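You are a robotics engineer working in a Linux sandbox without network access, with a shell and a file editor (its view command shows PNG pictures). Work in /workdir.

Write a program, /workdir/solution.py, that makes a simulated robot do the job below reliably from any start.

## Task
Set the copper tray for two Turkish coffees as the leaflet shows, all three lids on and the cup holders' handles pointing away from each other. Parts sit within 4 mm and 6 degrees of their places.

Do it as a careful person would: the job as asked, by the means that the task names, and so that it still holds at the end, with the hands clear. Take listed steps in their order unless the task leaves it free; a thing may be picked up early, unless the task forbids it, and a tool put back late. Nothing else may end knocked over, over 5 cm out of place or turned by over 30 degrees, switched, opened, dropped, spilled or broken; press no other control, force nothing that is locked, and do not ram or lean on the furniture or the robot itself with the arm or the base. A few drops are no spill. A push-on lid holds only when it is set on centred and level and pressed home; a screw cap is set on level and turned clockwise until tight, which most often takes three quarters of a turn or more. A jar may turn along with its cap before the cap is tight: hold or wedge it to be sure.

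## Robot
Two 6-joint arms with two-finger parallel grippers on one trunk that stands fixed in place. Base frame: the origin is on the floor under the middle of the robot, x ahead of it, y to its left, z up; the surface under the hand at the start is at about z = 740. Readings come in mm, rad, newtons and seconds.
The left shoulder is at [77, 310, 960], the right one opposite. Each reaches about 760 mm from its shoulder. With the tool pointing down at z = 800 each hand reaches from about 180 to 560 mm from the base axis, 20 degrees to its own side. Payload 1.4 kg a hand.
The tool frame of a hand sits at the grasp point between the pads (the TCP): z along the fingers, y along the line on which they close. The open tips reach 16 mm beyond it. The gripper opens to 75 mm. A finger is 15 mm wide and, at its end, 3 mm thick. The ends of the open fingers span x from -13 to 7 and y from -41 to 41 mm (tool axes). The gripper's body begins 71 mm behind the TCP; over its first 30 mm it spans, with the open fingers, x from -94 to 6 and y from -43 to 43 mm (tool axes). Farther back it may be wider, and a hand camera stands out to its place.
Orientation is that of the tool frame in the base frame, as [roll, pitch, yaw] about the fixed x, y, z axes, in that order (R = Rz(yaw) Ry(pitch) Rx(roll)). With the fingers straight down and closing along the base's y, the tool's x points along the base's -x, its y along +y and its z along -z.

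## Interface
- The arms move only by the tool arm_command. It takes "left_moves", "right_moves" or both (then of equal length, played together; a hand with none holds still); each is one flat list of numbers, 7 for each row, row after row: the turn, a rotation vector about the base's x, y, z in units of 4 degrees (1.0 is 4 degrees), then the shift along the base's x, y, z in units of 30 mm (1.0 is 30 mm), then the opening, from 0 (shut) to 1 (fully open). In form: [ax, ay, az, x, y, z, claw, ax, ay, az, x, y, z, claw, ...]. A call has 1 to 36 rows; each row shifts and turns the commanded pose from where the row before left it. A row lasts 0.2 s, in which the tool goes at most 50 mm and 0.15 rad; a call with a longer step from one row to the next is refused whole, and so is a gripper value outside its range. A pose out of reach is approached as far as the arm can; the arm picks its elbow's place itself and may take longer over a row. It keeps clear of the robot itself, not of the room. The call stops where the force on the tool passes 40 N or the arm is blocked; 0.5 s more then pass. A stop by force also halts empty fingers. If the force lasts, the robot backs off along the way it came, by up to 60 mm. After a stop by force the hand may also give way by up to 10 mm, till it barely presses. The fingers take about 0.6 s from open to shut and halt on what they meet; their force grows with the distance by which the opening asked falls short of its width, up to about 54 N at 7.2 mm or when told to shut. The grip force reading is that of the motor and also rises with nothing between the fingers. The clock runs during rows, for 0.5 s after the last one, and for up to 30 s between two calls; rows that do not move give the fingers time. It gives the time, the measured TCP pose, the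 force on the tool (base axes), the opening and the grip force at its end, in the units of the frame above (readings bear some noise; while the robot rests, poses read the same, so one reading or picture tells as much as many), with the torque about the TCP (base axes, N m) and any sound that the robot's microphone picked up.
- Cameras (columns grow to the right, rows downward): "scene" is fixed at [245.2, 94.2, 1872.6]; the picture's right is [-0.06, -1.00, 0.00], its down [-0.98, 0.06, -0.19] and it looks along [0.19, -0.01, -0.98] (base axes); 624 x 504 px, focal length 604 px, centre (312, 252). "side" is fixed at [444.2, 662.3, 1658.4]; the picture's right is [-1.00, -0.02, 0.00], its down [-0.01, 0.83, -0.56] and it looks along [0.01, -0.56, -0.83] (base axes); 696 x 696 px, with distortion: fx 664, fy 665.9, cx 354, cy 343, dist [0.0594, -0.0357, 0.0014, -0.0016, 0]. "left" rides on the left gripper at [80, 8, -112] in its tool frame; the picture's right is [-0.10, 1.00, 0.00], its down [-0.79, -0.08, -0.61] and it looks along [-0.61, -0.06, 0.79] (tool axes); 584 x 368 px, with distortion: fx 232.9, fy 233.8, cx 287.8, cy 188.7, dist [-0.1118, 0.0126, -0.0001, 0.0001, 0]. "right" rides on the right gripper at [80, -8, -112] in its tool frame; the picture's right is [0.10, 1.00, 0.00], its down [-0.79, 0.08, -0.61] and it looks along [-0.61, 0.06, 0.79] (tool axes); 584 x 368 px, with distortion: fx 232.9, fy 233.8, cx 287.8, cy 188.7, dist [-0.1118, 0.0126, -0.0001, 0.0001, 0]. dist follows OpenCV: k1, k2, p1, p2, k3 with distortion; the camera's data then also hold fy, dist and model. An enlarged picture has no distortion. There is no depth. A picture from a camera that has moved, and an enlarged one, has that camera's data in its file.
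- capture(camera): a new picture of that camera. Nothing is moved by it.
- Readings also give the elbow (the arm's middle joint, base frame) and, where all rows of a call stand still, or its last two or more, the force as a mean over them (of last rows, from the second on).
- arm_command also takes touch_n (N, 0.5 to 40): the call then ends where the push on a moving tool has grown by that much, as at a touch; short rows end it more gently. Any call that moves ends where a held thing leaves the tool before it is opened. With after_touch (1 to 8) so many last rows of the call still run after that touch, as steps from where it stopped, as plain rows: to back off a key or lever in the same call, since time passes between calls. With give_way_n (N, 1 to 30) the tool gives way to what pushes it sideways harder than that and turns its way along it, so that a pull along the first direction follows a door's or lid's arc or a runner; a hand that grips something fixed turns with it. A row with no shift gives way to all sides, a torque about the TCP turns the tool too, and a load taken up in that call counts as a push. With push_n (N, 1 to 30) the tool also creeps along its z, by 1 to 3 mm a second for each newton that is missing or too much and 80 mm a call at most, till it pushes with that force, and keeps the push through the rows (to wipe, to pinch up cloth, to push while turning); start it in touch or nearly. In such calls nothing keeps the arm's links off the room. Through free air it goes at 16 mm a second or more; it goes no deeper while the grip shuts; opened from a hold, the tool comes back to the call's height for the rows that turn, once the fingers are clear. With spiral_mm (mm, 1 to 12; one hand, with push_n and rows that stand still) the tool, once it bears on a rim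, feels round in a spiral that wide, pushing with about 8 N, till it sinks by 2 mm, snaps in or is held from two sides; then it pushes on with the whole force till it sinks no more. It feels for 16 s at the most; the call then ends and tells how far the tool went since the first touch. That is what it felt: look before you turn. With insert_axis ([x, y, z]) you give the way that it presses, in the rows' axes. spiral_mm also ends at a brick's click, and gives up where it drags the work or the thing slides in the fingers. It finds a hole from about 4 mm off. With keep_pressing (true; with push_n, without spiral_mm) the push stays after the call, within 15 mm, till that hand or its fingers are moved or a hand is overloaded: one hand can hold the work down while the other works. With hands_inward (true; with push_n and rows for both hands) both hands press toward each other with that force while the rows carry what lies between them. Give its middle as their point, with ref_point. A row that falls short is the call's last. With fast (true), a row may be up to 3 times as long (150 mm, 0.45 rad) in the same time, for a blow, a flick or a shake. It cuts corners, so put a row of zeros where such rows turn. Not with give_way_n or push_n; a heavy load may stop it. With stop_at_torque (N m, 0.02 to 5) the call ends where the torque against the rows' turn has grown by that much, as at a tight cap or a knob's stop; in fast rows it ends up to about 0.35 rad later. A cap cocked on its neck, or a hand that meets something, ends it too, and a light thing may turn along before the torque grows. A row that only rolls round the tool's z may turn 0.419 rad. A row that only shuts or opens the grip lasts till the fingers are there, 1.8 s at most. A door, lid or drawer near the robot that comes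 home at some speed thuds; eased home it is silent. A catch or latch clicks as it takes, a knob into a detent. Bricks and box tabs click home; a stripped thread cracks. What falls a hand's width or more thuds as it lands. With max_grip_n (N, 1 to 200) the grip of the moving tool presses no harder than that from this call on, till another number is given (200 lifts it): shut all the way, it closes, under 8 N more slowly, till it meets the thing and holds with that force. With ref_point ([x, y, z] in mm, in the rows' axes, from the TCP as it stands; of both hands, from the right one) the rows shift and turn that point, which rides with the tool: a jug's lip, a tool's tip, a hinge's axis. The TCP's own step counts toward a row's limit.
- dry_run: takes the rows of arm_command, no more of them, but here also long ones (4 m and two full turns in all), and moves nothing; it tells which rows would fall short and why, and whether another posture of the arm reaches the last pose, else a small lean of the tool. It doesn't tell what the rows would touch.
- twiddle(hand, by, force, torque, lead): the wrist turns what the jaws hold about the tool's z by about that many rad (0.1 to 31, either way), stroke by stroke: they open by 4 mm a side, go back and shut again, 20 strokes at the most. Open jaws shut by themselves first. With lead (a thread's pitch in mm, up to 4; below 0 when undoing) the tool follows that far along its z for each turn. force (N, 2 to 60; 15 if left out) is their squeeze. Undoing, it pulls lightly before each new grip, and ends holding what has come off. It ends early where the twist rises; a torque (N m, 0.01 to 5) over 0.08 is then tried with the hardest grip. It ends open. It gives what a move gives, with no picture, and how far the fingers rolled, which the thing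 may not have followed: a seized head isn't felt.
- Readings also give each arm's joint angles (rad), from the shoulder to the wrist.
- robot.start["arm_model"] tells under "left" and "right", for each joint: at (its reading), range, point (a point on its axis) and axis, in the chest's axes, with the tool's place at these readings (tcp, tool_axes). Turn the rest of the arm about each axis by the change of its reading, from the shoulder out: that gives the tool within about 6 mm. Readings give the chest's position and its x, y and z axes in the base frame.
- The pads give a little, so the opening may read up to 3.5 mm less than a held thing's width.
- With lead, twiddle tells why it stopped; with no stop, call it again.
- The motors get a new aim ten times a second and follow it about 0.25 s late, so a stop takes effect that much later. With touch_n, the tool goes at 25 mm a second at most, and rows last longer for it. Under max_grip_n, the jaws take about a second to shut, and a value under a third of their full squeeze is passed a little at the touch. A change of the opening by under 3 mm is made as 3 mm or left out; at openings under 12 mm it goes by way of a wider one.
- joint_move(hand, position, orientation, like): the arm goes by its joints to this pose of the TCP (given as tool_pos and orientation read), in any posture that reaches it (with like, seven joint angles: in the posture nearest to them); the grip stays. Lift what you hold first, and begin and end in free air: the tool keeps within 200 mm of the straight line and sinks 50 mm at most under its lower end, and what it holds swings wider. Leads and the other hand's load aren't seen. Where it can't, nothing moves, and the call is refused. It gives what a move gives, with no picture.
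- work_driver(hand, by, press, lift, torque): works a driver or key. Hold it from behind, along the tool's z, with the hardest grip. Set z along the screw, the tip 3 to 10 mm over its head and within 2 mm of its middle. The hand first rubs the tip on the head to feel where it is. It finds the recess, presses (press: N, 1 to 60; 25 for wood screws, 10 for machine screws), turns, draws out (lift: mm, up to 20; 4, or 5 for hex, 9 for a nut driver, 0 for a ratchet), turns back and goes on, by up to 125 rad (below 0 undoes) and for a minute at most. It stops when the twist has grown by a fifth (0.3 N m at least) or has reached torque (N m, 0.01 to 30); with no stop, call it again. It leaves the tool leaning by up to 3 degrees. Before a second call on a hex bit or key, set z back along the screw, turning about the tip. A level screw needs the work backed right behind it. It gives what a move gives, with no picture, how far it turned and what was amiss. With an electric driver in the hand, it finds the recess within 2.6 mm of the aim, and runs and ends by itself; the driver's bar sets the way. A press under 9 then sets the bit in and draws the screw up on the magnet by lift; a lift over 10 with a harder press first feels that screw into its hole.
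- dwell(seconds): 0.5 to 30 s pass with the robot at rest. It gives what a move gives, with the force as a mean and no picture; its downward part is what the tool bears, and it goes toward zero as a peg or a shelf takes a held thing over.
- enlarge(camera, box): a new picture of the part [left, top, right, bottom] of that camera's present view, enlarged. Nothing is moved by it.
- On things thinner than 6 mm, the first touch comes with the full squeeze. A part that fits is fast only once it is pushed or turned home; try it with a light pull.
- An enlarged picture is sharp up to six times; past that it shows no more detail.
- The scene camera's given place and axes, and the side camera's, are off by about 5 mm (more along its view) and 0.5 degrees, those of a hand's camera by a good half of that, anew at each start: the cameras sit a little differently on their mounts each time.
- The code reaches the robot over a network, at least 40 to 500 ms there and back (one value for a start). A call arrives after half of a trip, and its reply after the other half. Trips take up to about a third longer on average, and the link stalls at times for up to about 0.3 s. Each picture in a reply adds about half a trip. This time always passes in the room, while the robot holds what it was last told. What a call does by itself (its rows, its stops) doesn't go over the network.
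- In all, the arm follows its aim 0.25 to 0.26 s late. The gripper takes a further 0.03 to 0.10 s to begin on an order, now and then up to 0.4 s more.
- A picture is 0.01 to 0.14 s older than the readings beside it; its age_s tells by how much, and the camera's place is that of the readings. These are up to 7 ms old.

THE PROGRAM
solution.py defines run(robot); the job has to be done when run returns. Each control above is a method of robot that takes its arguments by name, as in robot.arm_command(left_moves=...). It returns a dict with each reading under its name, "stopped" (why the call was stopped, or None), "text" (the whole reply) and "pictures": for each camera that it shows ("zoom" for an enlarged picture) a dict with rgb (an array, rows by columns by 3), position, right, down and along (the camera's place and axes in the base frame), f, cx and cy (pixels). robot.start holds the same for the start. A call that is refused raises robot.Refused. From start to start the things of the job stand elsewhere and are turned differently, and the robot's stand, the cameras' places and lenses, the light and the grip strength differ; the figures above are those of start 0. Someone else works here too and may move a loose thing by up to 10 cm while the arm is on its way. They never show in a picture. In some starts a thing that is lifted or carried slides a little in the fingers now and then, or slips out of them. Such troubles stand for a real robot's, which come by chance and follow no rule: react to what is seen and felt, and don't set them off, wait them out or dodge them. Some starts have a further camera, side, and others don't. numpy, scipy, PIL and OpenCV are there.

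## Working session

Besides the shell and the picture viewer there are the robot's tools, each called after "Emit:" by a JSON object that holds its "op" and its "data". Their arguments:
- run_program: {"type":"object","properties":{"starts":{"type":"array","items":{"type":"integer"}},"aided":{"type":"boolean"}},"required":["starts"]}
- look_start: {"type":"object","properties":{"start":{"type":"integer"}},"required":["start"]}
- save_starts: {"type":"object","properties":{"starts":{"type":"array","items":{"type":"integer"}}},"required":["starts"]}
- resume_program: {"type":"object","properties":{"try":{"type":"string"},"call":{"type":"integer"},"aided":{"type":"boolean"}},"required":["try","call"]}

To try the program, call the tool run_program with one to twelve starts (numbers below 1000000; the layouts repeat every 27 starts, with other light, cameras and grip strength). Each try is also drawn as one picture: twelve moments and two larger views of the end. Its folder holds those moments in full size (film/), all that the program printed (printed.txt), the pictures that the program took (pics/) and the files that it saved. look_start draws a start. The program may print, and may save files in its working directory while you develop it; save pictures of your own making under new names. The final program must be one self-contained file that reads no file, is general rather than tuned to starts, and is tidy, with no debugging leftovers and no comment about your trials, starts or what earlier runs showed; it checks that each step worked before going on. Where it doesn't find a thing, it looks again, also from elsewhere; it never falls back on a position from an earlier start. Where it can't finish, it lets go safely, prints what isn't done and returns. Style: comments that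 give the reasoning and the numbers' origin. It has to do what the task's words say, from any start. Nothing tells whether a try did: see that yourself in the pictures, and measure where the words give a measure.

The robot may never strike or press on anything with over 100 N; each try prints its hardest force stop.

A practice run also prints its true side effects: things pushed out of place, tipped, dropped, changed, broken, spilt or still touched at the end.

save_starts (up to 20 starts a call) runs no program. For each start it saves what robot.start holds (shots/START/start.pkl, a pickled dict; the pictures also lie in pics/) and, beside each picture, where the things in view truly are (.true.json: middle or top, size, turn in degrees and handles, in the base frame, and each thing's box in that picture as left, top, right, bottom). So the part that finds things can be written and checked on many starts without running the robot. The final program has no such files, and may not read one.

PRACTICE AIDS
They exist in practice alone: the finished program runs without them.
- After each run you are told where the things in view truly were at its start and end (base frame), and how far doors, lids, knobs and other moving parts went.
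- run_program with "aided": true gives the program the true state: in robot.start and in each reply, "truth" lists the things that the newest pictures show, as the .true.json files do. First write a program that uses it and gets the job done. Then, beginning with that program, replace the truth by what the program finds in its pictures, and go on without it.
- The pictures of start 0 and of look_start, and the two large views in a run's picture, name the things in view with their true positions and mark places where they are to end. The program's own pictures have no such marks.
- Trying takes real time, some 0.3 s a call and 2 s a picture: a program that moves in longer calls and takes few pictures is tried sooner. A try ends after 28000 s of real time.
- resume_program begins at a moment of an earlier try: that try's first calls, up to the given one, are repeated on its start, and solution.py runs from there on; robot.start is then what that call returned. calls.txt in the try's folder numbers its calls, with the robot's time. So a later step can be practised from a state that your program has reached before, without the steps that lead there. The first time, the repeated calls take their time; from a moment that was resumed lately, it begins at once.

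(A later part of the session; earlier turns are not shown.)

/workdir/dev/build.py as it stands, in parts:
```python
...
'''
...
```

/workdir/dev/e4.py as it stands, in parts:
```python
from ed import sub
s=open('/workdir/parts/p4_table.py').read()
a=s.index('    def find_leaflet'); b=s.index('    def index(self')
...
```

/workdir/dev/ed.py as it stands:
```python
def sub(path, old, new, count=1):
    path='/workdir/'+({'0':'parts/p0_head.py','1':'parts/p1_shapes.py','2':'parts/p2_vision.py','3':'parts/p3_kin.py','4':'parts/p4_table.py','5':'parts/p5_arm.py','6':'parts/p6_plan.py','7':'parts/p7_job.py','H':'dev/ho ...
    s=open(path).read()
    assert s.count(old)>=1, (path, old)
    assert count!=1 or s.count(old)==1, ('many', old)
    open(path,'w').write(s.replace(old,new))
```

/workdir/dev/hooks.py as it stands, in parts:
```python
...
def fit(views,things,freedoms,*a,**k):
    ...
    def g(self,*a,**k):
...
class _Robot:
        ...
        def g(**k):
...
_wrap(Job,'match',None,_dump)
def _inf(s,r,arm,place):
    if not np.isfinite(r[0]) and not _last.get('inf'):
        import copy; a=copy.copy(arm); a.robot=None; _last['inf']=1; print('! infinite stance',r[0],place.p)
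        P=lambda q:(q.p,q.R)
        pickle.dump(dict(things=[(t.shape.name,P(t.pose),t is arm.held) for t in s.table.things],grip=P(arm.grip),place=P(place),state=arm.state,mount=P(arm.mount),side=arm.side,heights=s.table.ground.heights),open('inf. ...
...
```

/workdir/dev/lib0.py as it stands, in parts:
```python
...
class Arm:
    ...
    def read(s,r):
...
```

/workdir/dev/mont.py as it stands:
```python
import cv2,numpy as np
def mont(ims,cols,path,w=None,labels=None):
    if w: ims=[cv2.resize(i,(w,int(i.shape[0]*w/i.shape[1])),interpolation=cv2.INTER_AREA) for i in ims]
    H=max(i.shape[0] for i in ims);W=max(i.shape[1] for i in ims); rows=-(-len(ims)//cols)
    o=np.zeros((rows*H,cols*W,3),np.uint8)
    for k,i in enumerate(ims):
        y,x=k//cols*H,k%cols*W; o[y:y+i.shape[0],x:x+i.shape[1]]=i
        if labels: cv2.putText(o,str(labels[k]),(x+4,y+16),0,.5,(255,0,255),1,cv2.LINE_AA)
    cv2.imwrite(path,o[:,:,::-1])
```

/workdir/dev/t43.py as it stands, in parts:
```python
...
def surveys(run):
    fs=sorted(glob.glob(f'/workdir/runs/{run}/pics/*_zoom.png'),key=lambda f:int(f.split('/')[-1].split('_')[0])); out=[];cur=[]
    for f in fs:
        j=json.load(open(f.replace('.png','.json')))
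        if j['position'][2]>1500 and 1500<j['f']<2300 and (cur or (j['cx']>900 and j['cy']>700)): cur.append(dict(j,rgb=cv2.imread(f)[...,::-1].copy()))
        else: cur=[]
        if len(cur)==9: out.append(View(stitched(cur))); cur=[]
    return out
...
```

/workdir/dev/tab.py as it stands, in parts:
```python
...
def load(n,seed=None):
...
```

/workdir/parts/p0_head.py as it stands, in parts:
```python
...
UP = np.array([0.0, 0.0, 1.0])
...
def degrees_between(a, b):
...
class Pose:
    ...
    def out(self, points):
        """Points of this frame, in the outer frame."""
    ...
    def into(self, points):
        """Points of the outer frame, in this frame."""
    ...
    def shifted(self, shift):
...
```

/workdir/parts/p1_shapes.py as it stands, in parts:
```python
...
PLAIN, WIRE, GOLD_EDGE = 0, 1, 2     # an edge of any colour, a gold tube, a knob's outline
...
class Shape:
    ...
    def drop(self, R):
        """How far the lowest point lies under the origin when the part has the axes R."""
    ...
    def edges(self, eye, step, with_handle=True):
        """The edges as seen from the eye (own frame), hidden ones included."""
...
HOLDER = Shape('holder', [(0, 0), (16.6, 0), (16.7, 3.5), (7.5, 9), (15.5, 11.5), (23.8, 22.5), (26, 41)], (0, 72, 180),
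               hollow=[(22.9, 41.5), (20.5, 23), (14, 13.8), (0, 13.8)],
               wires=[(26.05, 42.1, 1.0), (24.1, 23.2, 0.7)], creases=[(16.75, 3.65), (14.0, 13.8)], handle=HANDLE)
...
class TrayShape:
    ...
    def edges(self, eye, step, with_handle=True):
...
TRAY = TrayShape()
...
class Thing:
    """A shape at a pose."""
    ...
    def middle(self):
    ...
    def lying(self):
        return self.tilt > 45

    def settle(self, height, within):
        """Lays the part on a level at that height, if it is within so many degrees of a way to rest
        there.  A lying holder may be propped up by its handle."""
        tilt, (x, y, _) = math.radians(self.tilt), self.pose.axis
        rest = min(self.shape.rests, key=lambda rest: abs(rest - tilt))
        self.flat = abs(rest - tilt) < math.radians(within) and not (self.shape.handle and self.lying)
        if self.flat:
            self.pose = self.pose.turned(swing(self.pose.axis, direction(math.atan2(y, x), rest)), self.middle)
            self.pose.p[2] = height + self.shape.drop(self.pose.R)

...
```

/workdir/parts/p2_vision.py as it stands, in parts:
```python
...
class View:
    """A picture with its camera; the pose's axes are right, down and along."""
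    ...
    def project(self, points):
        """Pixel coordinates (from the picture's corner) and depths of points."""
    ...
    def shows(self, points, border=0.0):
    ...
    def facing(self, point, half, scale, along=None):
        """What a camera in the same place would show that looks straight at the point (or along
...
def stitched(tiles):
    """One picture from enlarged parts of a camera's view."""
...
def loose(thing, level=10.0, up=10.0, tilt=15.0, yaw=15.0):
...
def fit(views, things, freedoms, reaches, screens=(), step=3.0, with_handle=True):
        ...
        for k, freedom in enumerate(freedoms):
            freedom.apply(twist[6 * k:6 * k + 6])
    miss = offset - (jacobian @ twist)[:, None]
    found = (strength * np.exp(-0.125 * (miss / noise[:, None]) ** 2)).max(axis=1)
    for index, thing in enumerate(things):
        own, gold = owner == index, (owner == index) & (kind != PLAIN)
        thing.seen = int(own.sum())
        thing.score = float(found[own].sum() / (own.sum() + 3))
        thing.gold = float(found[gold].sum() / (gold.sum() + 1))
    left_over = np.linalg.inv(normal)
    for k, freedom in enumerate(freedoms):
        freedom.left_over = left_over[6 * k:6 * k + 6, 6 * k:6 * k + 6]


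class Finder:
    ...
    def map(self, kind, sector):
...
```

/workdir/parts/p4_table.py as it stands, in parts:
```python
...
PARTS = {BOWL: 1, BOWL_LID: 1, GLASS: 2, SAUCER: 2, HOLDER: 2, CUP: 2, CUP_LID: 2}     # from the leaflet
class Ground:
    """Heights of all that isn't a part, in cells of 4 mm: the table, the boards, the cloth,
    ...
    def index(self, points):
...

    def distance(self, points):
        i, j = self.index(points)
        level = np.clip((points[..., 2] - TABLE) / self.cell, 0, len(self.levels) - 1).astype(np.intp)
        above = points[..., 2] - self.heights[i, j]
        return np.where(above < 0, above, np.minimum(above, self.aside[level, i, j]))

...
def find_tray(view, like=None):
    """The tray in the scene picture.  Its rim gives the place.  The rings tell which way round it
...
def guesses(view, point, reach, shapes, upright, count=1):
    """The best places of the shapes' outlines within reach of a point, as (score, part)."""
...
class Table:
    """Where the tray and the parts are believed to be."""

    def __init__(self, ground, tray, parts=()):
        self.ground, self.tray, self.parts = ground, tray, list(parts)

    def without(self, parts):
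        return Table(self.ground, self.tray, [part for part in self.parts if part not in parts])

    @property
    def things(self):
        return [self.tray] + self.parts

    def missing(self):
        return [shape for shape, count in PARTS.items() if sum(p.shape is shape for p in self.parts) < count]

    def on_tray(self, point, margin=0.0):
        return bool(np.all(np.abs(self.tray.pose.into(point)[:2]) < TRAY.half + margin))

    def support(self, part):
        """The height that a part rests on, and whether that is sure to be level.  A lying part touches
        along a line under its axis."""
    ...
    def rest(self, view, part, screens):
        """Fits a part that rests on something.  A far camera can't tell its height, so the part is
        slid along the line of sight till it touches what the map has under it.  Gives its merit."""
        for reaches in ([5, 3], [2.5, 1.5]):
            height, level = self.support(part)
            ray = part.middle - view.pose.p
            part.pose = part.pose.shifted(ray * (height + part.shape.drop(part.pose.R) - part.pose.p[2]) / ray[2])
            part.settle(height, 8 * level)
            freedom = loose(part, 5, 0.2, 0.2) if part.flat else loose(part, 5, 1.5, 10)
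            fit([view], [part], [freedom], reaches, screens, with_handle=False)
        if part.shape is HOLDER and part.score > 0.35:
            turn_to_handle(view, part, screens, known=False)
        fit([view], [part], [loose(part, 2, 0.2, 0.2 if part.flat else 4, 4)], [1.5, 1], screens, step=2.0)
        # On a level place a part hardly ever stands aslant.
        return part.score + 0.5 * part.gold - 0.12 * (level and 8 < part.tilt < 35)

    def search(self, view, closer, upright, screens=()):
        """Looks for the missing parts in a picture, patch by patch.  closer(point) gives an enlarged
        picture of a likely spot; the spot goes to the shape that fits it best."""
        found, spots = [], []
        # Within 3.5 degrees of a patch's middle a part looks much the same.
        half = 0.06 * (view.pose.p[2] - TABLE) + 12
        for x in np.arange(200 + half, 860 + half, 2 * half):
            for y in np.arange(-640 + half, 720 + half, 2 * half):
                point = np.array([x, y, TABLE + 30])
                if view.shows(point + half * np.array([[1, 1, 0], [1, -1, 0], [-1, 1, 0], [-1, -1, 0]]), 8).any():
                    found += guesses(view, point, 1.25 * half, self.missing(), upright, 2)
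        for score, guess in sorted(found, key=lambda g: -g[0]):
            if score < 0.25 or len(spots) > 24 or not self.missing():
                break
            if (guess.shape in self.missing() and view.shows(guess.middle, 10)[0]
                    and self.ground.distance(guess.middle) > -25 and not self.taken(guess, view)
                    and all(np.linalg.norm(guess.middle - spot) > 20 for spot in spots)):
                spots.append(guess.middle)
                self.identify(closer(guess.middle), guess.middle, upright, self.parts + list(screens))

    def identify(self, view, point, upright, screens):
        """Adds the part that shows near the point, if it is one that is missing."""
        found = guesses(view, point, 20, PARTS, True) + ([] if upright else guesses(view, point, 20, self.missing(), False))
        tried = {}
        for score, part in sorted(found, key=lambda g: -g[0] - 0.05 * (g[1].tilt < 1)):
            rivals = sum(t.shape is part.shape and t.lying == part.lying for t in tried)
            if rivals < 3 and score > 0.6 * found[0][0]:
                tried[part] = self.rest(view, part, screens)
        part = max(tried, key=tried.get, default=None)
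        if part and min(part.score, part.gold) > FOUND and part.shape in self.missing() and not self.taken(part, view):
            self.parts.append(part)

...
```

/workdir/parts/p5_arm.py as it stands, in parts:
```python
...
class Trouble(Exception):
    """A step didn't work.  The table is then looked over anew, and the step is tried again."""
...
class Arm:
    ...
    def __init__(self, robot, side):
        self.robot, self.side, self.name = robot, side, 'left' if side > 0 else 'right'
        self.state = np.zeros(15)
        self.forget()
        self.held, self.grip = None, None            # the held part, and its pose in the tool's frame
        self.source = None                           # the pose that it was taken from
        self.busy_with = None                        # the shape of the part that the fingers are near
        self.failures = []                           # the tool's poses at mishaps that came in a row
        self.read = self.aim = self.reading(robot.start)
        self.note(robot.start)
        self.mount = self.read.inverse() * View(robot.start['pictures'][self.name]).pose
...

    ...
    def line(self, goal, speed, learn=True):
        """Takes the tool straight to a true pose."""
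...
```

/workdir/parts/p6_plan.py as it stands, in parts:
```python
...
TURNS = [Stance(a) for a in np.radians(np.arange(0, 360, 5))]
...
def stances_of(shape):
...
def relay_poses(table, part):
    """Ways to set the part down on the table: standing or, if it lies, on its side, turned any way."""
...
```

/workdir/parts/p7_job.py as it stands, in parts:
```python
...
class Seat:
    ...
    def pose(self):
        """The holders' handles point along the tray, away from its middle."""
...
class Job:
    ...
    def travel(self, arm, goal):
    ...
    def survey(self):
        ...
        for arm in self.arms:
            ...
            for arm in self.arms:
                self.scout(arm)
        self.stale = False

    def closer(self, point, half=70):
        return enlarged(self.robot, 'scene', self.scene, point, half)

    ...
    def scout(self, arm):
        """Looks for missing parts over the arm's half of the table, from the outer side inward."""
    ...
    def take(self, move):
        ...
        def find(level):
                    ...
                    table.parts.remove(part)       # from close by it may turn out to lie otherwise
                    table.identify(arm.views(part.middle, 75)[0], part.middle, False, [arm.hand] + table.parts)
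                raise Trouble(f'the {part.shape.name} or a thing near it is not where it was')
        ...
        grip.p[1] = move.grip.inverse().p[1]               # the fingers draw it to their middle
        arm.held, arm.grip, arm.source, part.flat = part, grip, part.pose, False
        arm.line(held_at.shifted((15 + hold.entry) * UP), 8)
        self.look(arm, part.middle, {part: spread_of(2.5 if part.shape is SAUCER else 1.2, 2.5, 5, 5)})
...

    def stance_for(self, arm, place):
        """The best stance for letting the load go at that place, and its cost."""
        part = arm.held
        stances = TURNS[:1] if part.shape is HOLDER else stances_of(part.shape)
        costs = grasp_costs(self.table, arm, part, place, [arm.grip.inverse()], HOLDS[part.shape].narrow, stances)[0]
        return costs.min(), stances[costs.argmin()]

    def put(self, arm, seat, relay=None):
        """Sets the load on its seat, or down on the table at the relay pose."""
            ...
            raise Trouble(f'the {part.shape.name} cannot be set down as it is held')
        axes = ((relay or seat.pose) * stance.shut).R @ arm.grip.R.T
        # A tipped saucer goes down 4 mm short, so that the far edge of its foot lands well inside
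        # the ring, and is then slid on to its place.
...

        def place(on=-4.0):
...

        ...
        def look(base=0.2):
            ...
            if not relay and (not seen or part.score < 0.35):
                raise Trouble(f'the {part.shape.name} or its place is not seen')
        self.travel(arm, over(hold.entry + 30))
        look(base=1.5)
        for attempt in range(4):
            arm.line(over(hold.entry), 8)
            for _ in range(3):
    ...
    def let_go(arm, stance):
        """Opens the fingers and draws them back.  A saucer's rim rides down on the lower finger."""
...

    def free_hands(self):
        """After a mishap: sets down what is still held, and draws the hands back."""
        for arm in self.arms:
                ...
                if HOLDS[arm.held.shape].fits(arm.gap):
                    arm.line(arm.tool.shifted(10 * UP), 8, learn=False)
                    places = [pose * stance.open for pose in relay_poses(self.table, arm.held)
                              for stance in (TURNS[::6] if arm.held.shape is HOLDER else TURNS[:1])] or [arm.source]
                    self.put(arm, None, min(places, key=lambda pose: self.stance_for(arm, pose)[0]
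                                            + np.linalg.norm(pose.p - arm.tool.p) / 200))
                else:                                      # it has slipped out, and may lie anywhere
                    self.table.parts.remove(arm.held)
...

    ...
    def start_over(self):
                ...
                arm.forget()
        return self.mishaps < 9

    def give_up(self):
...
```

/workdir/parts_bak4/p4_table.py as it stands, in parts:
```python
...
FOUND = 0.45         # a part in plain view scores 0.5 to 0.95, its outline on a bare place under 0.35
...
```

View /workdir/pics/a.png

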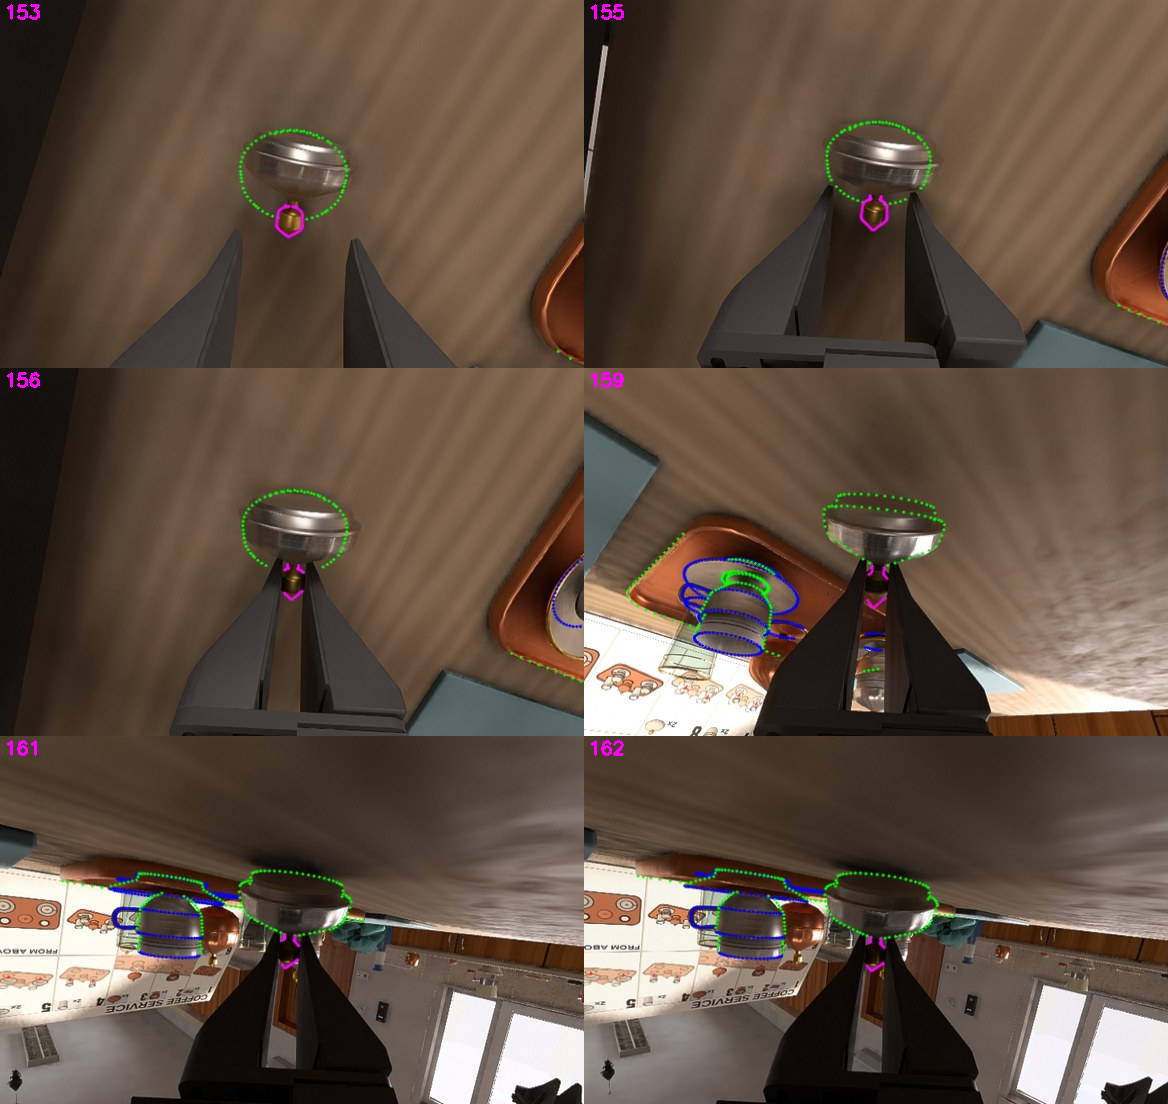

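```bash
cd /workdir/dev; cat > e.py <<'E'
from ed import sub
sub(2,"(gold.sum() + 1))","(gold.sum() + 4))")
sub(1,'''    def distance(self, points):
        """Distance from the floor, or from the rim, which is 8 mm wide with its slope."""
        d = np.abs(points[..., :2]) - (self.half - self.corner)
        outside = np.linalg.norm(np.maximum(d, 0), axis=-1) + np.minimum(d.max(axis=-1), 0) - self.corner
        floor''','''    def outside(self, points):
        """How far points (own frame) are outside the rim, seen from above."""
        d = np.abs(points[..., :2]) - (self.half - self.corner)
        return np.linalg.norm(np.maximum(d, 0), axis=-1) + np.minimum(d.max(axis=-1), 0) - self.corner

    def distance(self, points):
        """Distance from the floor, or from the rim, which is 8 mm wide with its slope."""
        outside = self.outside(points)
        floor''')
sub(4,'''        self.ground, self.tray, self.parts = ground, tray, list(parts)
''','''        self.ground, self.tray, self.parts = ground, tray, list(parts)
        self.past = None               # the last picture in which no part was missed, and their places in it
''')
sub(4,'''        return part.score + 0.5 * part.gold - 0.12 * (level and 8 < part.tilt < 35)
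''','''        aslant = np.abs(part.shape.rests - math.radians(part.tilt)).min() > math.radians(20 if part.lying else 8)
        return part.score + 0.5 * part.gold - 0.15 * (level and aslant)
''')
sub(4,'''                self.identify(closer(guess.middle), guess.middle, upright, self.parts + list(screens))
''','''                self.identify(closer(guess.middle), guess.middle, self.parts + list(screens))
''')
s=open('/workdir/parts/p4_table.py').read()
s=s[:s.index("    def identify(")]+'''    def identify(self, view, point, screens):
        """Adds the part that shows near the point, if it is one that is missing."""
        tried = {}
        for shapes, upright in ((PARTS, True), (self.missing(), False)):
            found, merits = guesses(view, point, 20, shapes, upright), {}
            for score, part in sorted(found, key=lambda g: -g[0] - 0.05 * (g[1].tilt < 1)):
                if sum(other.shape is part.shape for other in merits) < 3 and score > 0.6 * found[0][0]:
                    merits[part] = self.rest(view, part, screens)
            tried |= merits
            if any(part.tilt < 1 and merit > 1.05 for part, merit in merits.items()):     # it plainly stands
                break
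        part = max(tried, key=tried.get, default=None)
        if (part and min(part.score, part.gold) > FOUND and part.shape in self.missing()
                and not self.taken(part, view) and not self.always_there(part)):
            self.parts.append(part)

    def taken(self, part, view):
        """Whether a known part, or the tray's rings and rim, show where this one is guessed."""
        if any(np.linalg.norm(p.middle - part.middle) < 0.6 * (p.shape.radius + part.shape.radius) for p in self.parts):
            return True
        rows, eye = part.edges(view.pose.p, 5.0), self.tray.pose.into(view.pose.p)
        rays, gold = self.tray.pose.into(rows[:, :3]) - eye, rows[:, 9] != PLAIN
        floor = (eye + rays * (TRAY.ring_z - eye[2]) / rays[:, 2:])[:, :2]
        on_ring = np.any([np.abs(np.linalg.norm(floor - (x, y), axis=1) - r) < 3 for x, y, r in TRAY.rings.values()], 0)
        on_rim = np.abs(TRAY.outside(floor) + 4) < 7
        return on_ring[gold].sum() > 0.38 * gold.sum() or (on_ring | on_rim).sum() > 0.5 * len(rows)

    def always_there(self, part):
        """Whether its outline fits the earlier picture as well, though no part stood there."""
        if not self.past or any(np.linalg.norm(part.middle - middle) < 25 for middle in self.past[1]):
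            return False
        twin = Thing(part.shape, part.pose)
        fit([self.past[0]], [twin], [loose(twin, 2, 0.2, 1, 1)], [3, 1.5, 1], self.parts, step=2.0)
        return twin.score > 0.75 * part.score
'''
open('/workdir/parts/p4_table.py','w').write(s)
sub(7,"part.middle, False, [arm.hand] + table.parts)","part.middle, [arm.hand] + table.parts)")
sub(7,'''                self.scout(arm)
        self.stale = False
''','''                self.scout(arm)
        if not self.table.missing():
            self.table.past = view, [part.middle for part in self.table.parts]
        self.stale = False
''')
sub(7,'''        return self.mishaps < 9
''','''        if self.table and self.mishaps == 5:       # or a part was mistaken from the first
            self.table.past = None
        return self.mishaps < 9
''')
# put: recheck
sub(7,'''        axes = ((relay or seat.pose) * stance.shut).R @ arm.grip.R.T
''','''        planned, axes = arm.grip, ((relay or seat.pose) * stance.shut).R @ arm.grip.R.T
''')
sub(7,'''                raise Trouble(f'the {part.shape.name} or its place is not seen')
''','''                raise Trouble(f'the {part.shape.name} or its place is not seen')
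            if (degrees_between(arm.grip.axis, planned.axis) > 6
                    and not np.isfinite(self.stance_for(arm, relay or seat.pose, [stance])[0])):
                raise Trouble(f'the {part.shape.name} has swung too far in the fingers')
''')
sub(7,'''    def stance_for(self, arm, place):
        """The best stance for letting the load go at that place, and its cost."""
        part = arm.held
        stances = TURNS[:1] if part.shape is HOLDER else stances_of(part.shape)
''','''    def stance_for(self, arm, place, stances=None):
        """The cost of the best stance for letting the load go at that place, and that stance."""
        part = arm.held
        stances = stances or (TURNS[:1] if part.shape is HOLDER else stances_of(part.shape))
''')
sub(7,'''        arm.held, arm.grip, arm.source, part.flat = part, grip, part.pose, False
''','''        arm.source = arm.tool, part.lowest
        arm.held, arm.grip, part.flat = part, grip, False
''')
sub(5,'''# the pose that it was taken from''','''# the tool's pose at the grasp, and the height under the part''')
sub(1,'''    def settle(self, height, within):''','''    @property
    def lowest(self):
        return self.pose.p[2] - self.shape.drop(self.pose.R)

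    def settle(self, height, within):''')
sub(4,"ray * (height + part.shape.drop(part.pose.R) - part.pose.p[2]) / ray[2])","ray * (height - part.lowest) / ray[2])")
sub(7,'''                    arm.line(arm.tool.shifted(10 * UP), 8, learn=False)
                    places = [pose * stance.open for pose in relay_poses(self.table, arm.held)
                              for stance in (TURNS[::6] if arm.held.shape is HOLDER else TURNS[:1])] or [arm.source]
                    self.put(arm, None, min(places, key=lambda pose: self.stance_for(arm, pose)[0]
                                            + np.linalg.norm(pose.p - arm.tool.p) / 200))
''','''                    self.unload(arm)
''')
sub(7,'''    def free_hands(self):
''','''    def unload(self, arm):
        """Sets the load on a free place.  If that fails, it goes back with the hand as it was at the grasp."""
        part, (tool, ground) = arm.held, arm.source
        arm.line(arm.tool.shifted(10 * UP), 8, learn=False)
        places = [pose * stance.open for pose in relay_poses(self.table, part)
                  for stance in (TURNS[::6] if part.shape is HOLDER else TURNS[:1])]
        costs = [self.stance_for(arm, pose)[0] + np.linalg.norm(pose.p - arm.tool.p) / 200 for pose in places]
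        if self.mishaps < 4 and np.isfinite(costs).any():
            self.put(arm, None, places[np.argmin(costs)])
        else:
            tool = tool.shifted(max(0, ground - Thing(part.shape, tool * arm.grip).lowest) * UP)
            self.travel(arm, tool.shifted(30 * UP))
            arm.line(tool, 5, learn=False)
            self.let_go(arm, TURNS[0])

    def free_hands(self):
''')
sub('H',"def _inf(s,r,arm,place):","def _inf(s,r,arm,place,*a):")
sub('H',"    if not np.isfinite(r[0]) and not _last.get('inf'):","    if 0:")
E
python e.py; cat > t56.py <<'E'
from dumps import *
from t43 import surveys
import re
for run in sys.argv[1:]:
    S=surveys(run); log=open(f'/workdir/runs/{run}/log.txt').read().split('\n')
    sv=[i for i,l in enumerate(log) if l.startswith('SURVEY')]; k=len([i for i in sv if i<log.index('LAID')])
    v0,v=S[0],S[k]
    def build(v,T=None):
        t=time.time(); n=[0]
        T=T or Table(Ground(v),find_tray(v))
        def closer(p): n[0]+=1; return v.facing(p,70,2.5)
        for up in (True,False):
            if T.missing(): T.search(v,closer,up)
        return T,n[0],time.time()-t
    T,n,dt=build(v0); print(run,len(S),k,'first',n,f'{dt:.0f}s',[m.name for m in T.missing()])
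    T.past=v0,[p.middle for p in T.parts]; old=list(T.parts)
    for p in old:
        T.rest(v.facing(p.middle,70,2.5),p,T.parts)
        if p.score<FOUND: T.parts.remove(p)
    T,n,dt=build(v,T); print('   ',n,f'{dt:.0f}s','; '.join(f'{p.shape.name}{p.middle.round().astype(int).tolist()} {p.score:.2f}/{p.gold:.2f} T{p.tilt:.0f}' for p in T.parts if p not in old),'missing',[m.name for m in T.missing()],flush=True)
E
(python t56.py 037_start56 037_start58 037_start60 > o1.txt 2>&1 &); python t56.py 037_start62 037_start67 037_start70; sleep 20; cat o1.txt
```

```text
037_start62 5 4 first 12 20s []
    7 13s cup[342, -262, 763] 0.83/0.81 T0; cup lid[245, -79, 764] 0.62/0.66 T95; bowl lid[242, -376, 768] 0.79/0.72 T95 missing []
Traceback (most recent call last):
  File "/workdir/dev/t56.py", line 7, in <module>
    v0,v=S[0],S[k]
         ~^^^
IndexError: list index out of rangeTraceback (most recent call last):
  File "/workdir/dev/t56.py", line 7, in <module>
    v0,v=S[0],S[k]
         ~^^^
IndexError: list index out of range
```

```bash
cd /workdir/dev; sed -i 's/v0,v=S\[0\],S\[k\]/v0,v=S[0],S[min(k,len(S)-1)]/' t56.py; for r in 56 58 60 67 70; do ls ../runs/037_start$r/pics | wc -l; done; (python t56.py 037_start56 037_start58 037_start60 > o1.txt 2>&1 &); python t56.py 037_start67 037_start70; sleep 45; cat o1.txt
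```

```text
944
1310
1178
1654
1246
Traceback (most recent call last):
  File "/workdir/dev/t56.py", line 7, in <module>
    v0,v=S[0],S[min(k,len(S)-1)]
         ~^^^
IndexError: list index out of rangeTraceback (most recent call last):
  File "/workdir/dev/t56.py", line 7, in <module>
    v0,v=S[0],S[min(k,len(S)-1)]
         ~^^^
IndexError: list index out of range
```

```bash
cd /workdir/dev; python - <<'E'
import glob,json
for r in (56,67):
    fs=sorted(glob.glob(f'/workdir/runs/037_start{r}/pics/*_zoom.json'),key=lambda f:int(f.split('/')[-1].split('_')[0]))[:12]
    print([(round(j['f']),round(j['cx']),round(j['cy']),round(j['position'][2])) for j in map(lambda f:json.load(open(f)),fs)])
E
```

```text
[(1498, 936, 756, 1824), (1498, 936, 252, 1824), (1498, 936, -252, 1824), (1498, 312, 756, 1824), (1498, 312, 252, 1824), (1498, 312, -252, 1824), (1498, -312, 756, 1824), (1498, -312, 252, 1824), (1498, -312, -252, 1824), (2996, -180, -36, 1824), (2996, 1260, 894, 1824), (2996, -354, 432, 1824)]
[(1333, 936, 756, 1791), (1333, 936, 252, 1791), (1333, 936, -252, 1791), (1333, 312, 756, 1791), (1333, 312, 252, 1791), (1333, 312, -252, 1791), (1333, -312, 756, 1791), (1333, -312, 252, 1791), (1333, -312, -252, 1791), (2666, 612, -60, 1791), (2666, -54, 624, 1791), (2666, -24, 1038, 1791)]
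```

```bash
cd /workdir/dev; sed -i "s/j\['position'\]\[2\]>1500 and 1500<j\['f'\]<2300 and (cur or (j\['cx'\]>900 and j\['cy'\]>700))/j['position'][2]>1500 and (round(j['cx']),round(j['cy']))==((936,312,-312)[len(cur)\/\/3],(756,252,-252)[len(cur)%3])/" t43.py; (python t56.py 037_start56 037_start58 037_start60 > o1.txt 2>&1 &); python t56.py 037_start67 037_start70; sleep 45; cat o1.txt
```

```text
037_start67 16 2 first 48 81s ['bowl', 'glass', 'holder']
    50 84s cup lid[258, 343, 764] 0.64/0.76 T95; bowl lid[235, -43, 768] 0.74/0.69 T95; cup[237, -184, 762] 0.68/0.55 T80 missing ['bowl', 'glass', 'holder']
037_start70 7 2 first 36 55s ['bowl', 'glass']
    35 52s bowl lid[277, 277, 768] 0.83/0.73 T95; cup lid[245, -207, 764] 0.72/0.76 T95; cup[240, -35, 762] 0.75/0.71 T80 missing ['bowl', 'glass']
037_start56 13 3 first 50 89s ['bowl', 'glass', 'saucer', 'holder', 'cup']
    50 86s cup lid[563, -181, 762] 0.58/0.70 T126 missing ['bowl', 'glass', 'saucer', 'holder', 'cup']
037_start58 11 3 first 33 51s ['glass', 'holder']
    49 86s cup lid[296, -101, 764] 0.71/0.69 T95; cup[344, 82, 762] 0.71/0.65 T80 missing ['bowl', 'bowl lid', 'glass', 'holder']
```

```bash
cd /workdir/dev; cat > sv.py <<'E'
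from dumps import *
import json
def surveys(run):
    """[(stitched view, closer)] with the run's own zooms where there are some"""
    fs=sorted(glob.glob(f'/workdir/runs/{run}/pics/*_zoom.png'),key=lambda f:int(f.split('/')[-1].split('_')[0])); out=[];cur=[];zs=None
    for f in fs:
        j=json.load(open(f.replace('.png','.json'))); j['file']=f
        if j['position'][2]<1500: zs=None; continue
        if (round(j['cx']),round(j['cy']))==((936,312,-312)[len(cur)//3],(756,252,-252)[len(cur)%3]): cur.append(j)
        else:
            cur=[]
            if zs is not None: zs.append(j)
        if len(cur)==9: zs=[]; out.append((cur,zs)); cur=[]
    return out
def L(j): return dict(j,rgb=cv2.imread(j['file'])[...,::-1].copy())
def opened(s):
    v=View(stitched([L(j) for j in s[0]])); Z=[View(L(j)) for j in s[1]]
    def closer(p,half=70):
        c=[z for z in Z if z.shows(p,120)[0] and z.f[0]>1.5*v.f[0]]
        return min(c,key=lambda z:np.linalg.norm(z.project(p)[0][0]-z.size/2)) if c else v.facing(p,half,2.5)
    return v,closer
E
cat > t56.py <<'E'
from sv import *
for run in sys.argv[1:]:
    S=surveys(run); log=open(f'/workdir/runs/{run}/log.txt').read().split('\n')
    sv=[i for i,l in enumerate(log) if l.startswith('SURVEY')]; k=len([i for i in sv if i<log.index('LAID')])
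    (v0,c0),(v,c1),(_,c2)=opened(S[0]),opened(S[k-1]),opened(S[k])
    def build(v,cl,T=None):
        t=time.time(); n=[0]
        T=T or Table(Ground(v),find_tray(v))
        def closer(p): n[0]+=1; return cl(p)
        for up in (True,False):
            if T.missing(): T.search(v,closer,up)
        return T,n[0],time.time()-t
    T,n,dt=build(v0,c0); print(run,len(S),k,'first',n,f'{dt:.0f}s',[m.name for m in T.missing()],f'min gold {min(p.gold for p in T.parts):.2f}')
    T.past=v0,[p.middle for p in T.parts]; old=list(T.parts)
    for p in old:
        T.rest(v0.facing(p.middle,70,2.5),q:=Thing(p.shape,p.pose),T.parts[:0]); s0=q.score
        T.rest(v.facing(p.middle,70,2.5),q,T.parts[:0])
        if q.score<0.7*s0: T.parts.remove(p)
    T,n,dt=build(v,c1,T); print('   ',n,f'{dt:.0f}s','; '.join(f'{p.shape.name}{p.middle.round().astype(int).tolist()} {p.score:.2f}/{p.gold:.2f} T{p.tilt:.0f}' for p in T.parts if p not in old),'missing',[m.name for m in T.missing()],flush=True)
E
pkill -f t56.py; (python t56.py 037_start56 037_start58 037_start60 > o1.txt 2>&1 &); python t56.py 037_start67 037_start70 037_start62; sleep 30; cat o1.txt
```

```text
037_start67 16 2 first 12 20s [] min gold 0.60
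    11 23s cup lid[258, 343, 764] 0.71/0.81 T95; bowl[242, -319, 766] 0.77/0.60 T78; cup[237, -184, 762] 0.82/0.82 T80; bowl lid[235, -43, 768] 0.83/0.83 T95 missing []
037_start70 7 2 first 12 19s [] min gold 0.54
    13 32s bowl lid[277, 277, 768] 0.86/0.80 T95; cup lid[245, -207, 764] 0.78/0.81 T95; bowl[260, -302, 766] 0.78/0.64 T78; cup[240, -35, 762] 0.81/0.83 T80 missing []
037_start62 5 4 first 12 19s [] min gold 0.62
    9 16s cup[342, -261, 763] 0.86/0.89 T0; cup lid[245, -79, 764] 0.70/0.80 T95; bowl lid[242, -376, 768] 0.83/0.80 T95 missing []
037_start56 13 3 first 13 25s [] min gold 0.50
    11 21s bowl lid[562, -182, 776] 0.87/0.85 T95; cup[285, -277, 762] 0.65/0.65 T80; cup lid[277, 42, 764] 0.69/0.79 T95 missing []
037_start58 11 3 first 28 36s ['glass'] min gold 0.50
    43 63s cup lid[296, -102, 764] 0.81/0.84 T95; bowl[240, 205, 766] 0.76/0.61 T78; cup[344, 82, 762] 0.81/0.83 T80 missing ['bowl lid', 'glass']
```

```bash
cd /workdir/dev; python - <<'E'
from ed import sub
sub(2,"found[gold].sum() / (gold.sum() + 4))","found[gold].sum() / max(gold.sum() + 1, 16))")
E
head -4 ../runs/037_start58/log.txt | cut -c1-700; cat o1.txt | tail -2; cat > t57.py <<'E'
from sv import *
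for run in sys.argv[1:]:
    v,cl=opened(surveys(run)[0]); n=[0]; T=Table(Ground(v),find_tray(v))
    def closer(p): n[0]+=1; return cl(p)
    for up in (True,False):
        if T.missing(): T.search(v,closer,up)
    lo=min(T.parts,key=lambda p:min(p.score,p.gold))
    print(run,n,[m.name for m in T.missing()],lo.shape.name,f'{lo.score:.2f}/{lo.gold:.2f}',[(p.shape.name,round(p.tilt)) for p in T.parts if p.tilt>9],flush=True)
E
(python t57.py 033_start1 033_start9 033_start20 033_start11 033_start12 033_start14 029_start0 029_start15 029_start23 032_start26 > o1.txt 2>&1 &); python t57.py 037_start58 037_start56 036_start54 036_start69 036_start72 036_start75 036_start77 036_start78 035_start71 032_start10 032_start25; sleep 20; cat o1.txt
```

```text
SURVEY c23 t62 tray [497.5 173.8 740. ] -89 saucer[444, -38, 753] 0.92/0.92 T2; saucer[427, 405, 753] 0.90/0.91 T1; glass[653, -186, 784] 0.79/0.76; cup[542, -63, 771] 0.87/0.95; bowl lid[635, -68, 776] 0.85/0.71; cup lid[551, -226, 767] 0.82/0.88; holder[409, -195, 766] 0.83/0.80; glass[655, 473, 784] 0.68/0.57; cup lid[477, 547, 771] 0.78/0.92; cup[544, 373, 767] 0.74/0.90; bowl[629, 386, 770] 0.77/0.73; holder[329, 529, 762] 0.65/0.54 MISSING []
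   mount True [-0.5 -0.6 -4. ]
   L1 c27 eye [-10.4   7.8  -0.7] [-1.  -0.2  2.7] |  | tray:0.72/275 saucer:0.34/132 saucer:0.56/132 cup:0.64/96
      =  tray [505. 165.] -90.0 view [ 0.2  0.5 -0.8]
037_start58 11 3 first 28 36s ['glass'] min gold 0.50
    43 63s cup lid[296, -102, 764] 0.81/0.84 T95; bowl[240, 205, 766] 0.76/0.61 T78; cup[344, 82, 762] 0.81/0.83 T80 missing ['bowl lid', 'glass']
037_start58 [28] ['glass'] holder 0.65/0.54 [('cup lid', 126)]
037_start56 [13] [] glass 0.65/0.52 []
036_start54 [12] [] bowl lid 0.80/0.57 [('glass', 87)]
036_start69 [13] [] glass 0.75/0.64 [('saucer', 17), ('glass', 87)]
036_start72 [13] [] holder 0.70/0.64 []
036_start75 [12] [] glass 0.67/0.56 [('saucer', 20)]
036_start77 [13] [] holder 0.71/0.67 [('glass', 87)]
036_start78 [12] [] glass 0.67/0.57 []
035_start71 [12] [] holder 0.73/0.64 [('cup lid', 18), ('holder', 20)]
032_start10 [12] [] glass 0.67/0.56 []
032_start25 [12] [] bowl lid 0.83/0.67 [('cup lid', 18), ('holder', 22)]
033_start1 [15] [] bowl 0.70/0.57 [('bowl lid', 12), ('holder', 73)]
033_start9 [12] [] bowl 0.67/0.51 [('holder', 24), ('bowl lid', 11), ('glass', 87)]
033_start20 [15] [] bowl 0.71/0.59 [('saucer', 17), ('holder', 16), ('cup lid', 18), ('glass', 87)]
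033_start11 [12] [] glass 0.71/0.63 [('holder', 18), ('holder', 16)]
033_start12 [12] [] bowl 0.69/0.59 [('saucer', 14), ('holder', 16), ('holder', 18)]
033_start14 [12] [] glass 0.72/0.66 [('bowl lid', 11), ('holder', 20)]
029_start0 [12] [] glass 0.75/0.66 [('glass', 87)]
029_start15 [12] [] holder 0.71/0.66 [('glass', 13), ('saucer', 18), ('glass', 87)]
029_start23 [19] [] holder 0.59/0.58 [('glass', 87)]
032_start26 [12] [] holder 0.63/0.53 [('glass', 87)]
```

```bash
cd /workdir/dev; cat > t58.py <<'E'
from sv import *
import core
_rest=Table.rest; rec=[]
def rest(s,view,part,scr):
    m=_rest(s,view,part,scr); rec.append((m,part)); return m
Table.rest=rest
_id=Table.identify
def identify(s,view,point,scr):
    rec.clear(); n=len(s.parts); _id(s,view,point,scr)
    up=max([r for r in rec if not r[1].lying],key=lambda r:r[0],default=None); ly=max([r for r in rec if r[1].lying],key=lambda r:r[0],default=None)
    f=lambda r:f'{r[1].shape.name} T{r[1].tilt:.0f} {r[0]:.2f} ({r[1].score:.2f}/{r[1].gold:.2f})' if r else '-'
    if ly and (len(s.parts)>n): print('  ',point.round()[:2],f(up),'|',f(ly),'=>',s.parts[-1].shape.name,round(s.parts[-1].tilt),flush=True)
Table.identify=identify
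for run in sys.argv[1:]:
    print(run)
    v,cl=opened(surveys(run)[0]); T=Table(Ground(v),find_tray(v))
    for up in (True,False):
        if T.missing(): T.search(v,cl,up)
E
(python t58.py 033_start1 033_start9 033_start20 033_start11 033_start12 029_start23 032_start26 > o1.txt 2>&1 &); python t58.py 037_start58 037_start56 036_start54 036_start69 036_start75 036_start78 037_start70 037_start67; sleep 20; cat o1.txt
```

```text
037_start58
   [444. -39.] saucer T2 1.38 (0.92/0.92) | saucer T180 1.07 (0.63/0.89) => saucer 2
   [661. 483.] glass T0 0.97 (0.68/0.57) | cup lid T126 1.10 (0.80/0.59) => cup lid 126
   [330. 528.] holder T0 0.93 (0.65/0.54) | holder T61 0.66 (0.45/0.41) => holder 0
037_start56
   [582. 470.] cup lid T1 1.13 (0.74/0.79) | cup lid T112 0.69 (0.69/0.00) => cup lid 1
   [637. 347.] bowl T0 0.98 (0.70/0.57) | bowl T180 0.69 (0.43/0.53) => bowl 0
   [467. 323.] saucer T0 0.93 (0.63/0.59) | cup T180 0.43 (0.31/0.24) => saucer 0
   [ 650. -287.] glass T0 1.01 (0.70/0.61) | cup T80 0.62 (0.54/0.16) => glass 0
   [562. 314.] cup T0 1.02 (0.71/0.61) | cup T80 0.65 (0.58/0.14) => cup 0
   [689. 427.] glass T1 0.91 (0.65/0.52) | glass T103 0.81 (0.81/0.00) => glass 1
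   [458. 457.] holder T2 1.04 (0.70/0.68) | holder T49 0.57 (0.40/0.34) => holder 2
036_start54
   [ 641. -356.] cup lid T17 0.55 (0.50/0.41) | glass T87 1.13 (0.78/0.70) => glass 87
036_start69
   [ 389. -237.] saucer T17 1.37 (0.91/0.92) | saucer T163 1.12 (0.66/0.92) => saucer 17
   [628. 235.] bowl T0 1.04 (0.71/0.66) | bowl T180 0.91 (0.54/0.74) => bowl 0
   [ 701. -448.] bowl lid T0 0.47 (0.33/0.29) | glass T87 1.07 (0.75/0.64) => glass 87
036_start75
   [ 406. -187.] saucer T20 1.37 (0.91/0.91) | saucer T160 1.11 (0.66/0.91) => saucer 20
   [456. 426.] holder T1 1.00 (0.65/0.69) | glass T172 0.70 (0.70/0.00) => holder 1
   [ 633. -338.] glass T0 1.03 (0.71/0.63) | glass T104 0.59 (0.59/0.00) => glass 0
   [697. 357.] glass T0 0.94 (0.67/0.56) | glass T176 0.60 (0.60/0.00) => glass 0
036_start78
   [544. -98.] cup T6 1.20 (0.74/0.92) | cup T52 0.98 (0.54/0.88) => cup 6
   [682. 459.] glass T1 1.02 (0.70/0.65) | glass T177 0.65 (0.65/0.00) => glass 1
   [ 373. -317.] holder T0 1.04 (0.71/0.65) | glass T87 0.48 (0.31/0.33) => holder 0
   [ 473. -327.] glass T1 0.95 (0.67/0.57) | glass T102 0.77 (0.77/0.00) => glass 1
037_start70
   [623. 352.] bowl T0 0.97 (0.69/0.56) | bowl T180 0.75 (0.44/0.62) => bowl 0
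037_start67
   [633. 183.] bowl T0 1.05 (0.71/0.68) | bowl T180 0.80 (0.51/0.57) => bowl 0
   [628. 340.] glass T1 1.00 (0.70/0.61) | cup T83 0.66 (0.57/0.19) => glass 1
033_start1
   [627. -95.] bowl lid T12 1.25 (0.86/0.79) | bowl lid T126 0.65 (0.65/0.00) => bowl lid 12
   [640. 318.] bowl T0 0.98 (0.70/0.57) | bowl T180 0.76 (0.46/0.61) => bowl 0
   [416. 498.] bowl lid T22 0.36 (0.30/0.13) | holder T73 1.07 (0.68/0.77) => holder 73
033_start9
   [402. 292.] saucer T3 1.09 (0.75/0.69) | saucer T180 0.84 (0.50/0.69) => saucer 3
   [ 383. -300.] holder T24 1.09 (0.75/0.68) | cup T178 0.98 (0.65/0.66) => holder 24
   [644. -95.] bowl lid T11 1.25 (0.86/0.78) | bowl lid T126 0.72 (0.72/0.00) => bowl lid 11
   [646. 377.] glass T0 1.00 (0.70/0.61) | cup T80 0.66 (0.54/0.25) => glass 0
   [338. 438.] holder T0 0.89 (0.62/0.54) | holder T174 0.56 (0.39/0.34) => holder 0
   [634. 298.] bowl T0 0.92 (0.67/0.51) | bowl T180 0.73 (0.45/0.56) => bowl 0
   [ 743. -312.] cup lid T19 0.45 (0.42/0.36) | glass T87 1.11 (0.77/0.69) => glass 87
033_start20
   [ 386. -144.] saucer T17 1.36 (0.91/0.90) | saucer T170 1.09 (0.64/0.90) => saucer 17
   [ 373. -300.] holder T16 1.30 (0.87/0.86) | bowl lid T133 0.82 (0.52/0.62) => holder 16
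   [448. 323.] saucer T0 1.05 (0.71/0.67) | saucer T180 0.83 (0.50/0.67) => saucer 0
   [ 575. -336.] cup lid T18 1.20 (0.77/0.87) | cup lid T132 0.62 (0.62/0.00) => cup lid 18
   [634. 318.] bowl T0 1.01 (0.71/0.59) | bowl T78 0.57 (0.49/0.15) => bowl 0
   [413. 544.] holder T0 1.02 (0.70/0.63) | holder T75 0.51 (0.43/0.15) => holder 0
   [ 721. -362.] cup lid T22 0.48 (0.47/0.32) | glass T87 1.09 (0.76/0.66) => glass 87
033_start11
   [393. 473.] holder T18 1.18 (0.79/0.79) | holder T58 0.55 (0.40/0.31) => holder 18
   [ 388. -323.] holder T16 1.16 (0.78/0.76) | holder T69 0.59 (0.40/0.37) => holder 16
   [686. 434.] glass T1 1.02 (0.71/0.63) | glass T180 0.50 (0.50/0.00) => glass 1
033_start12
   [ 386. -254.] saucer T14 1.37 (0.91/0.91) | saucer T166 1.12 (0.66/0.91) => saucer 14
   [ 377. -370.] holder T16 1.28 (0.86/0.85) | cup T180 0.98 (0.59/0.78) => holder 16
   [662. 304.] glass T0 1.04 (0.73/0.62) | glass T180 0.57 (0.57/0.00) => glass 0
   [397. 406.] holder T18 1.20 (0.80/0.80) | holder T64 0.53 (0.38/0.31) => holder 18
   [ 668. -409.] glass T0 1.04 (0.72/0.64) | glass T180 0.56 (0.56/0.00) => glass 0
   [638. 222.] bowl T0 0.99 (0.69/0.59) | bowl T180 0.83 (0.51/0.64) => bowl 0
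029_start23
   [622. 437.] glass T0 1.02 (0.71/0.61) | cup lid T126 0.98 (0.70/0.56) => glass 0
   [408. 315.] saucer T5 1.21 (0.82/0.78) | saucer T180 0.82 (0.48/0.69) => saucer 5
   [631. 331.] bowl T4 1.11 (0.75/0.71) | bowl T180 1.06 (0.71/0.70) => bowl 4
   [415. 448.] holder T2 0.88 (0.59/0.58) | holder T62 0.58 (0.40/0.35) => holder 2
   [533. 274.] cup T1 1.00 (0.61/0.77) | glass T180 0.74 (0.74/0.00) => cup 1
   [ 673. -380.] cup lid T25 0.47 (0.44/0.36) | glass T87 1.00 (0.70/0.61) => glass 87
032_start26
   [646. 360.] glass T1 1.02 (0.71/0.62) | glass T180 0.58 (0.58/0.00) => glass 1
   [458. 468.] holder T0 0.90 (0.63/0.53) | holder T56 0.65 (0.43/0.43) => holder 0
   [ 631. -470.] cup lid T21 0.47 (0.45/0.35) | glass T87 1.05 (0.74/0.63) => glass 87
```

```bash
cd /workdir/dev; python - <<'E'
from ed import sub
sub(4,'''        # On a level place a part hardly ever stands aslant.
        aslant = np.abs(part.shape.rests - math.radians(part.tilt)).min() > math.radians(20 if part.lying else 8)
        return part.score + 0.5 * part.gold - 0.15 * (level and aslant)
''','''        # Odd attitudes need better proof: lying, head down, aslant on a level place, or more so than on a board's edge.
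        aslant = np.abs(np.degrees(part.shape.rests) - part.tilt).min()
        odd = part.lying + (part.tilt > 110) + (level and 8 < part.tilt < 35) + 2 * (aslant > 30)
        return part.score + 0.5 * part.gold - 0.13 * odd
''')
sub(1,'''        return self.tilt > 45
''','''        return self.tilt > 45
''')
E
(python t56.py 037_start56 037_start58 > o1.txt 2>&1 &); python t57.py 037_start58 029_start23 033_start1 033_start9; python t56.py 037_start62; sleep 10; cat o1.txt; python t53.py | head -9
```

```text
037_start58 [12] [] holder 0.65/0.54 []
029_start23 [19] [] holder 0.59/0.58 [('glass', 87)]
033_start1 [15] [] bowl 0.70/0.57 [('bowl lid', 12), ('holder', 73)]
033_start9 [12] [] bowl 0.67/0.51 [('holder', 24), ('bowl lid', 11), ('glass', 87)]
037_start62 5 4 first 12 20s [] min gold 0.63
    9 19s cup[342, -261, 763] 0.86/0.93 T0; cup lid[245, -79, 764] 0.70/0.83 T95; bowl lid[242, -376, 768] 0.83/0.84 T95 missing []
037_start56 13 3 first 13 25s [] min gold 0.52
    11 21s bowl lid[562, -182, 776] 0.87/0.89 T95; cup[285, -277, 762] 0.65/0.70 T80; cup lid[277, 42, 764] 0.69/0.83 T95 missing []
037_start58 11 3 first 12 21s [] min gold 0.54
    39 69s cup lid[296, -102, 764] 0.81/0.88 T95; bowl[240, 205, 766] 0.76/0.63 T78; cup[344, 82, 762] 0.81/0.86 T80 missing ['bowl lid']
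7
True 0.36 T18 -> T27 az 54 merit 0.48 0.27/0.43 [609.48 219.46 773.06] False
True 0.36 T18 -> T28 az -35 merit 0.63 0.35/0.55 [607.21 228.48 773.56] False
True 0.35 T18 -> T16 az -114 merit 0.75 0.39/0.72 [614.38 228.11 771.77] False
True 0.31 T18 -> T18 az 144 merit 0.57 0.29/0.56 [615.86 222.32 771.86] False
False 0.53 T95 -> T96 az -44 merit 0.86 0.65/0.69 [610.38 233.32 768.15] False
False 0.36 T95 -> T96 az -44 merit 0.86 0.64/0.69 [610.35 233.32 768.24] False
False 0.33 T95 -> T93 az -51 merit 0.53 0.41/0.52 [610.71 234.92 769.57] False
False 0.31 T126 -> T138 az -105 merit 0.26 0.26/0.51 [628.84 232.32 760.39] False
```

```bash
cd /workdir; rm -rf runs/029_start{0,15} runs/032_start{1,9,20} runs/034_*; sed -i 's/LAY=\[.*/LAY=[(CUP,80),(BOWL,78),(BOWL_LID,95),(CUP_LID,95)]/' dev/lay.py; python dev/build.py dev; cat dev/lay.py >> solution.py; python -c "import solution"; df -h /workdir | tail -1
```

```text
2178 lines
/dev/vda        252G  9.6G   72G  12% /
```

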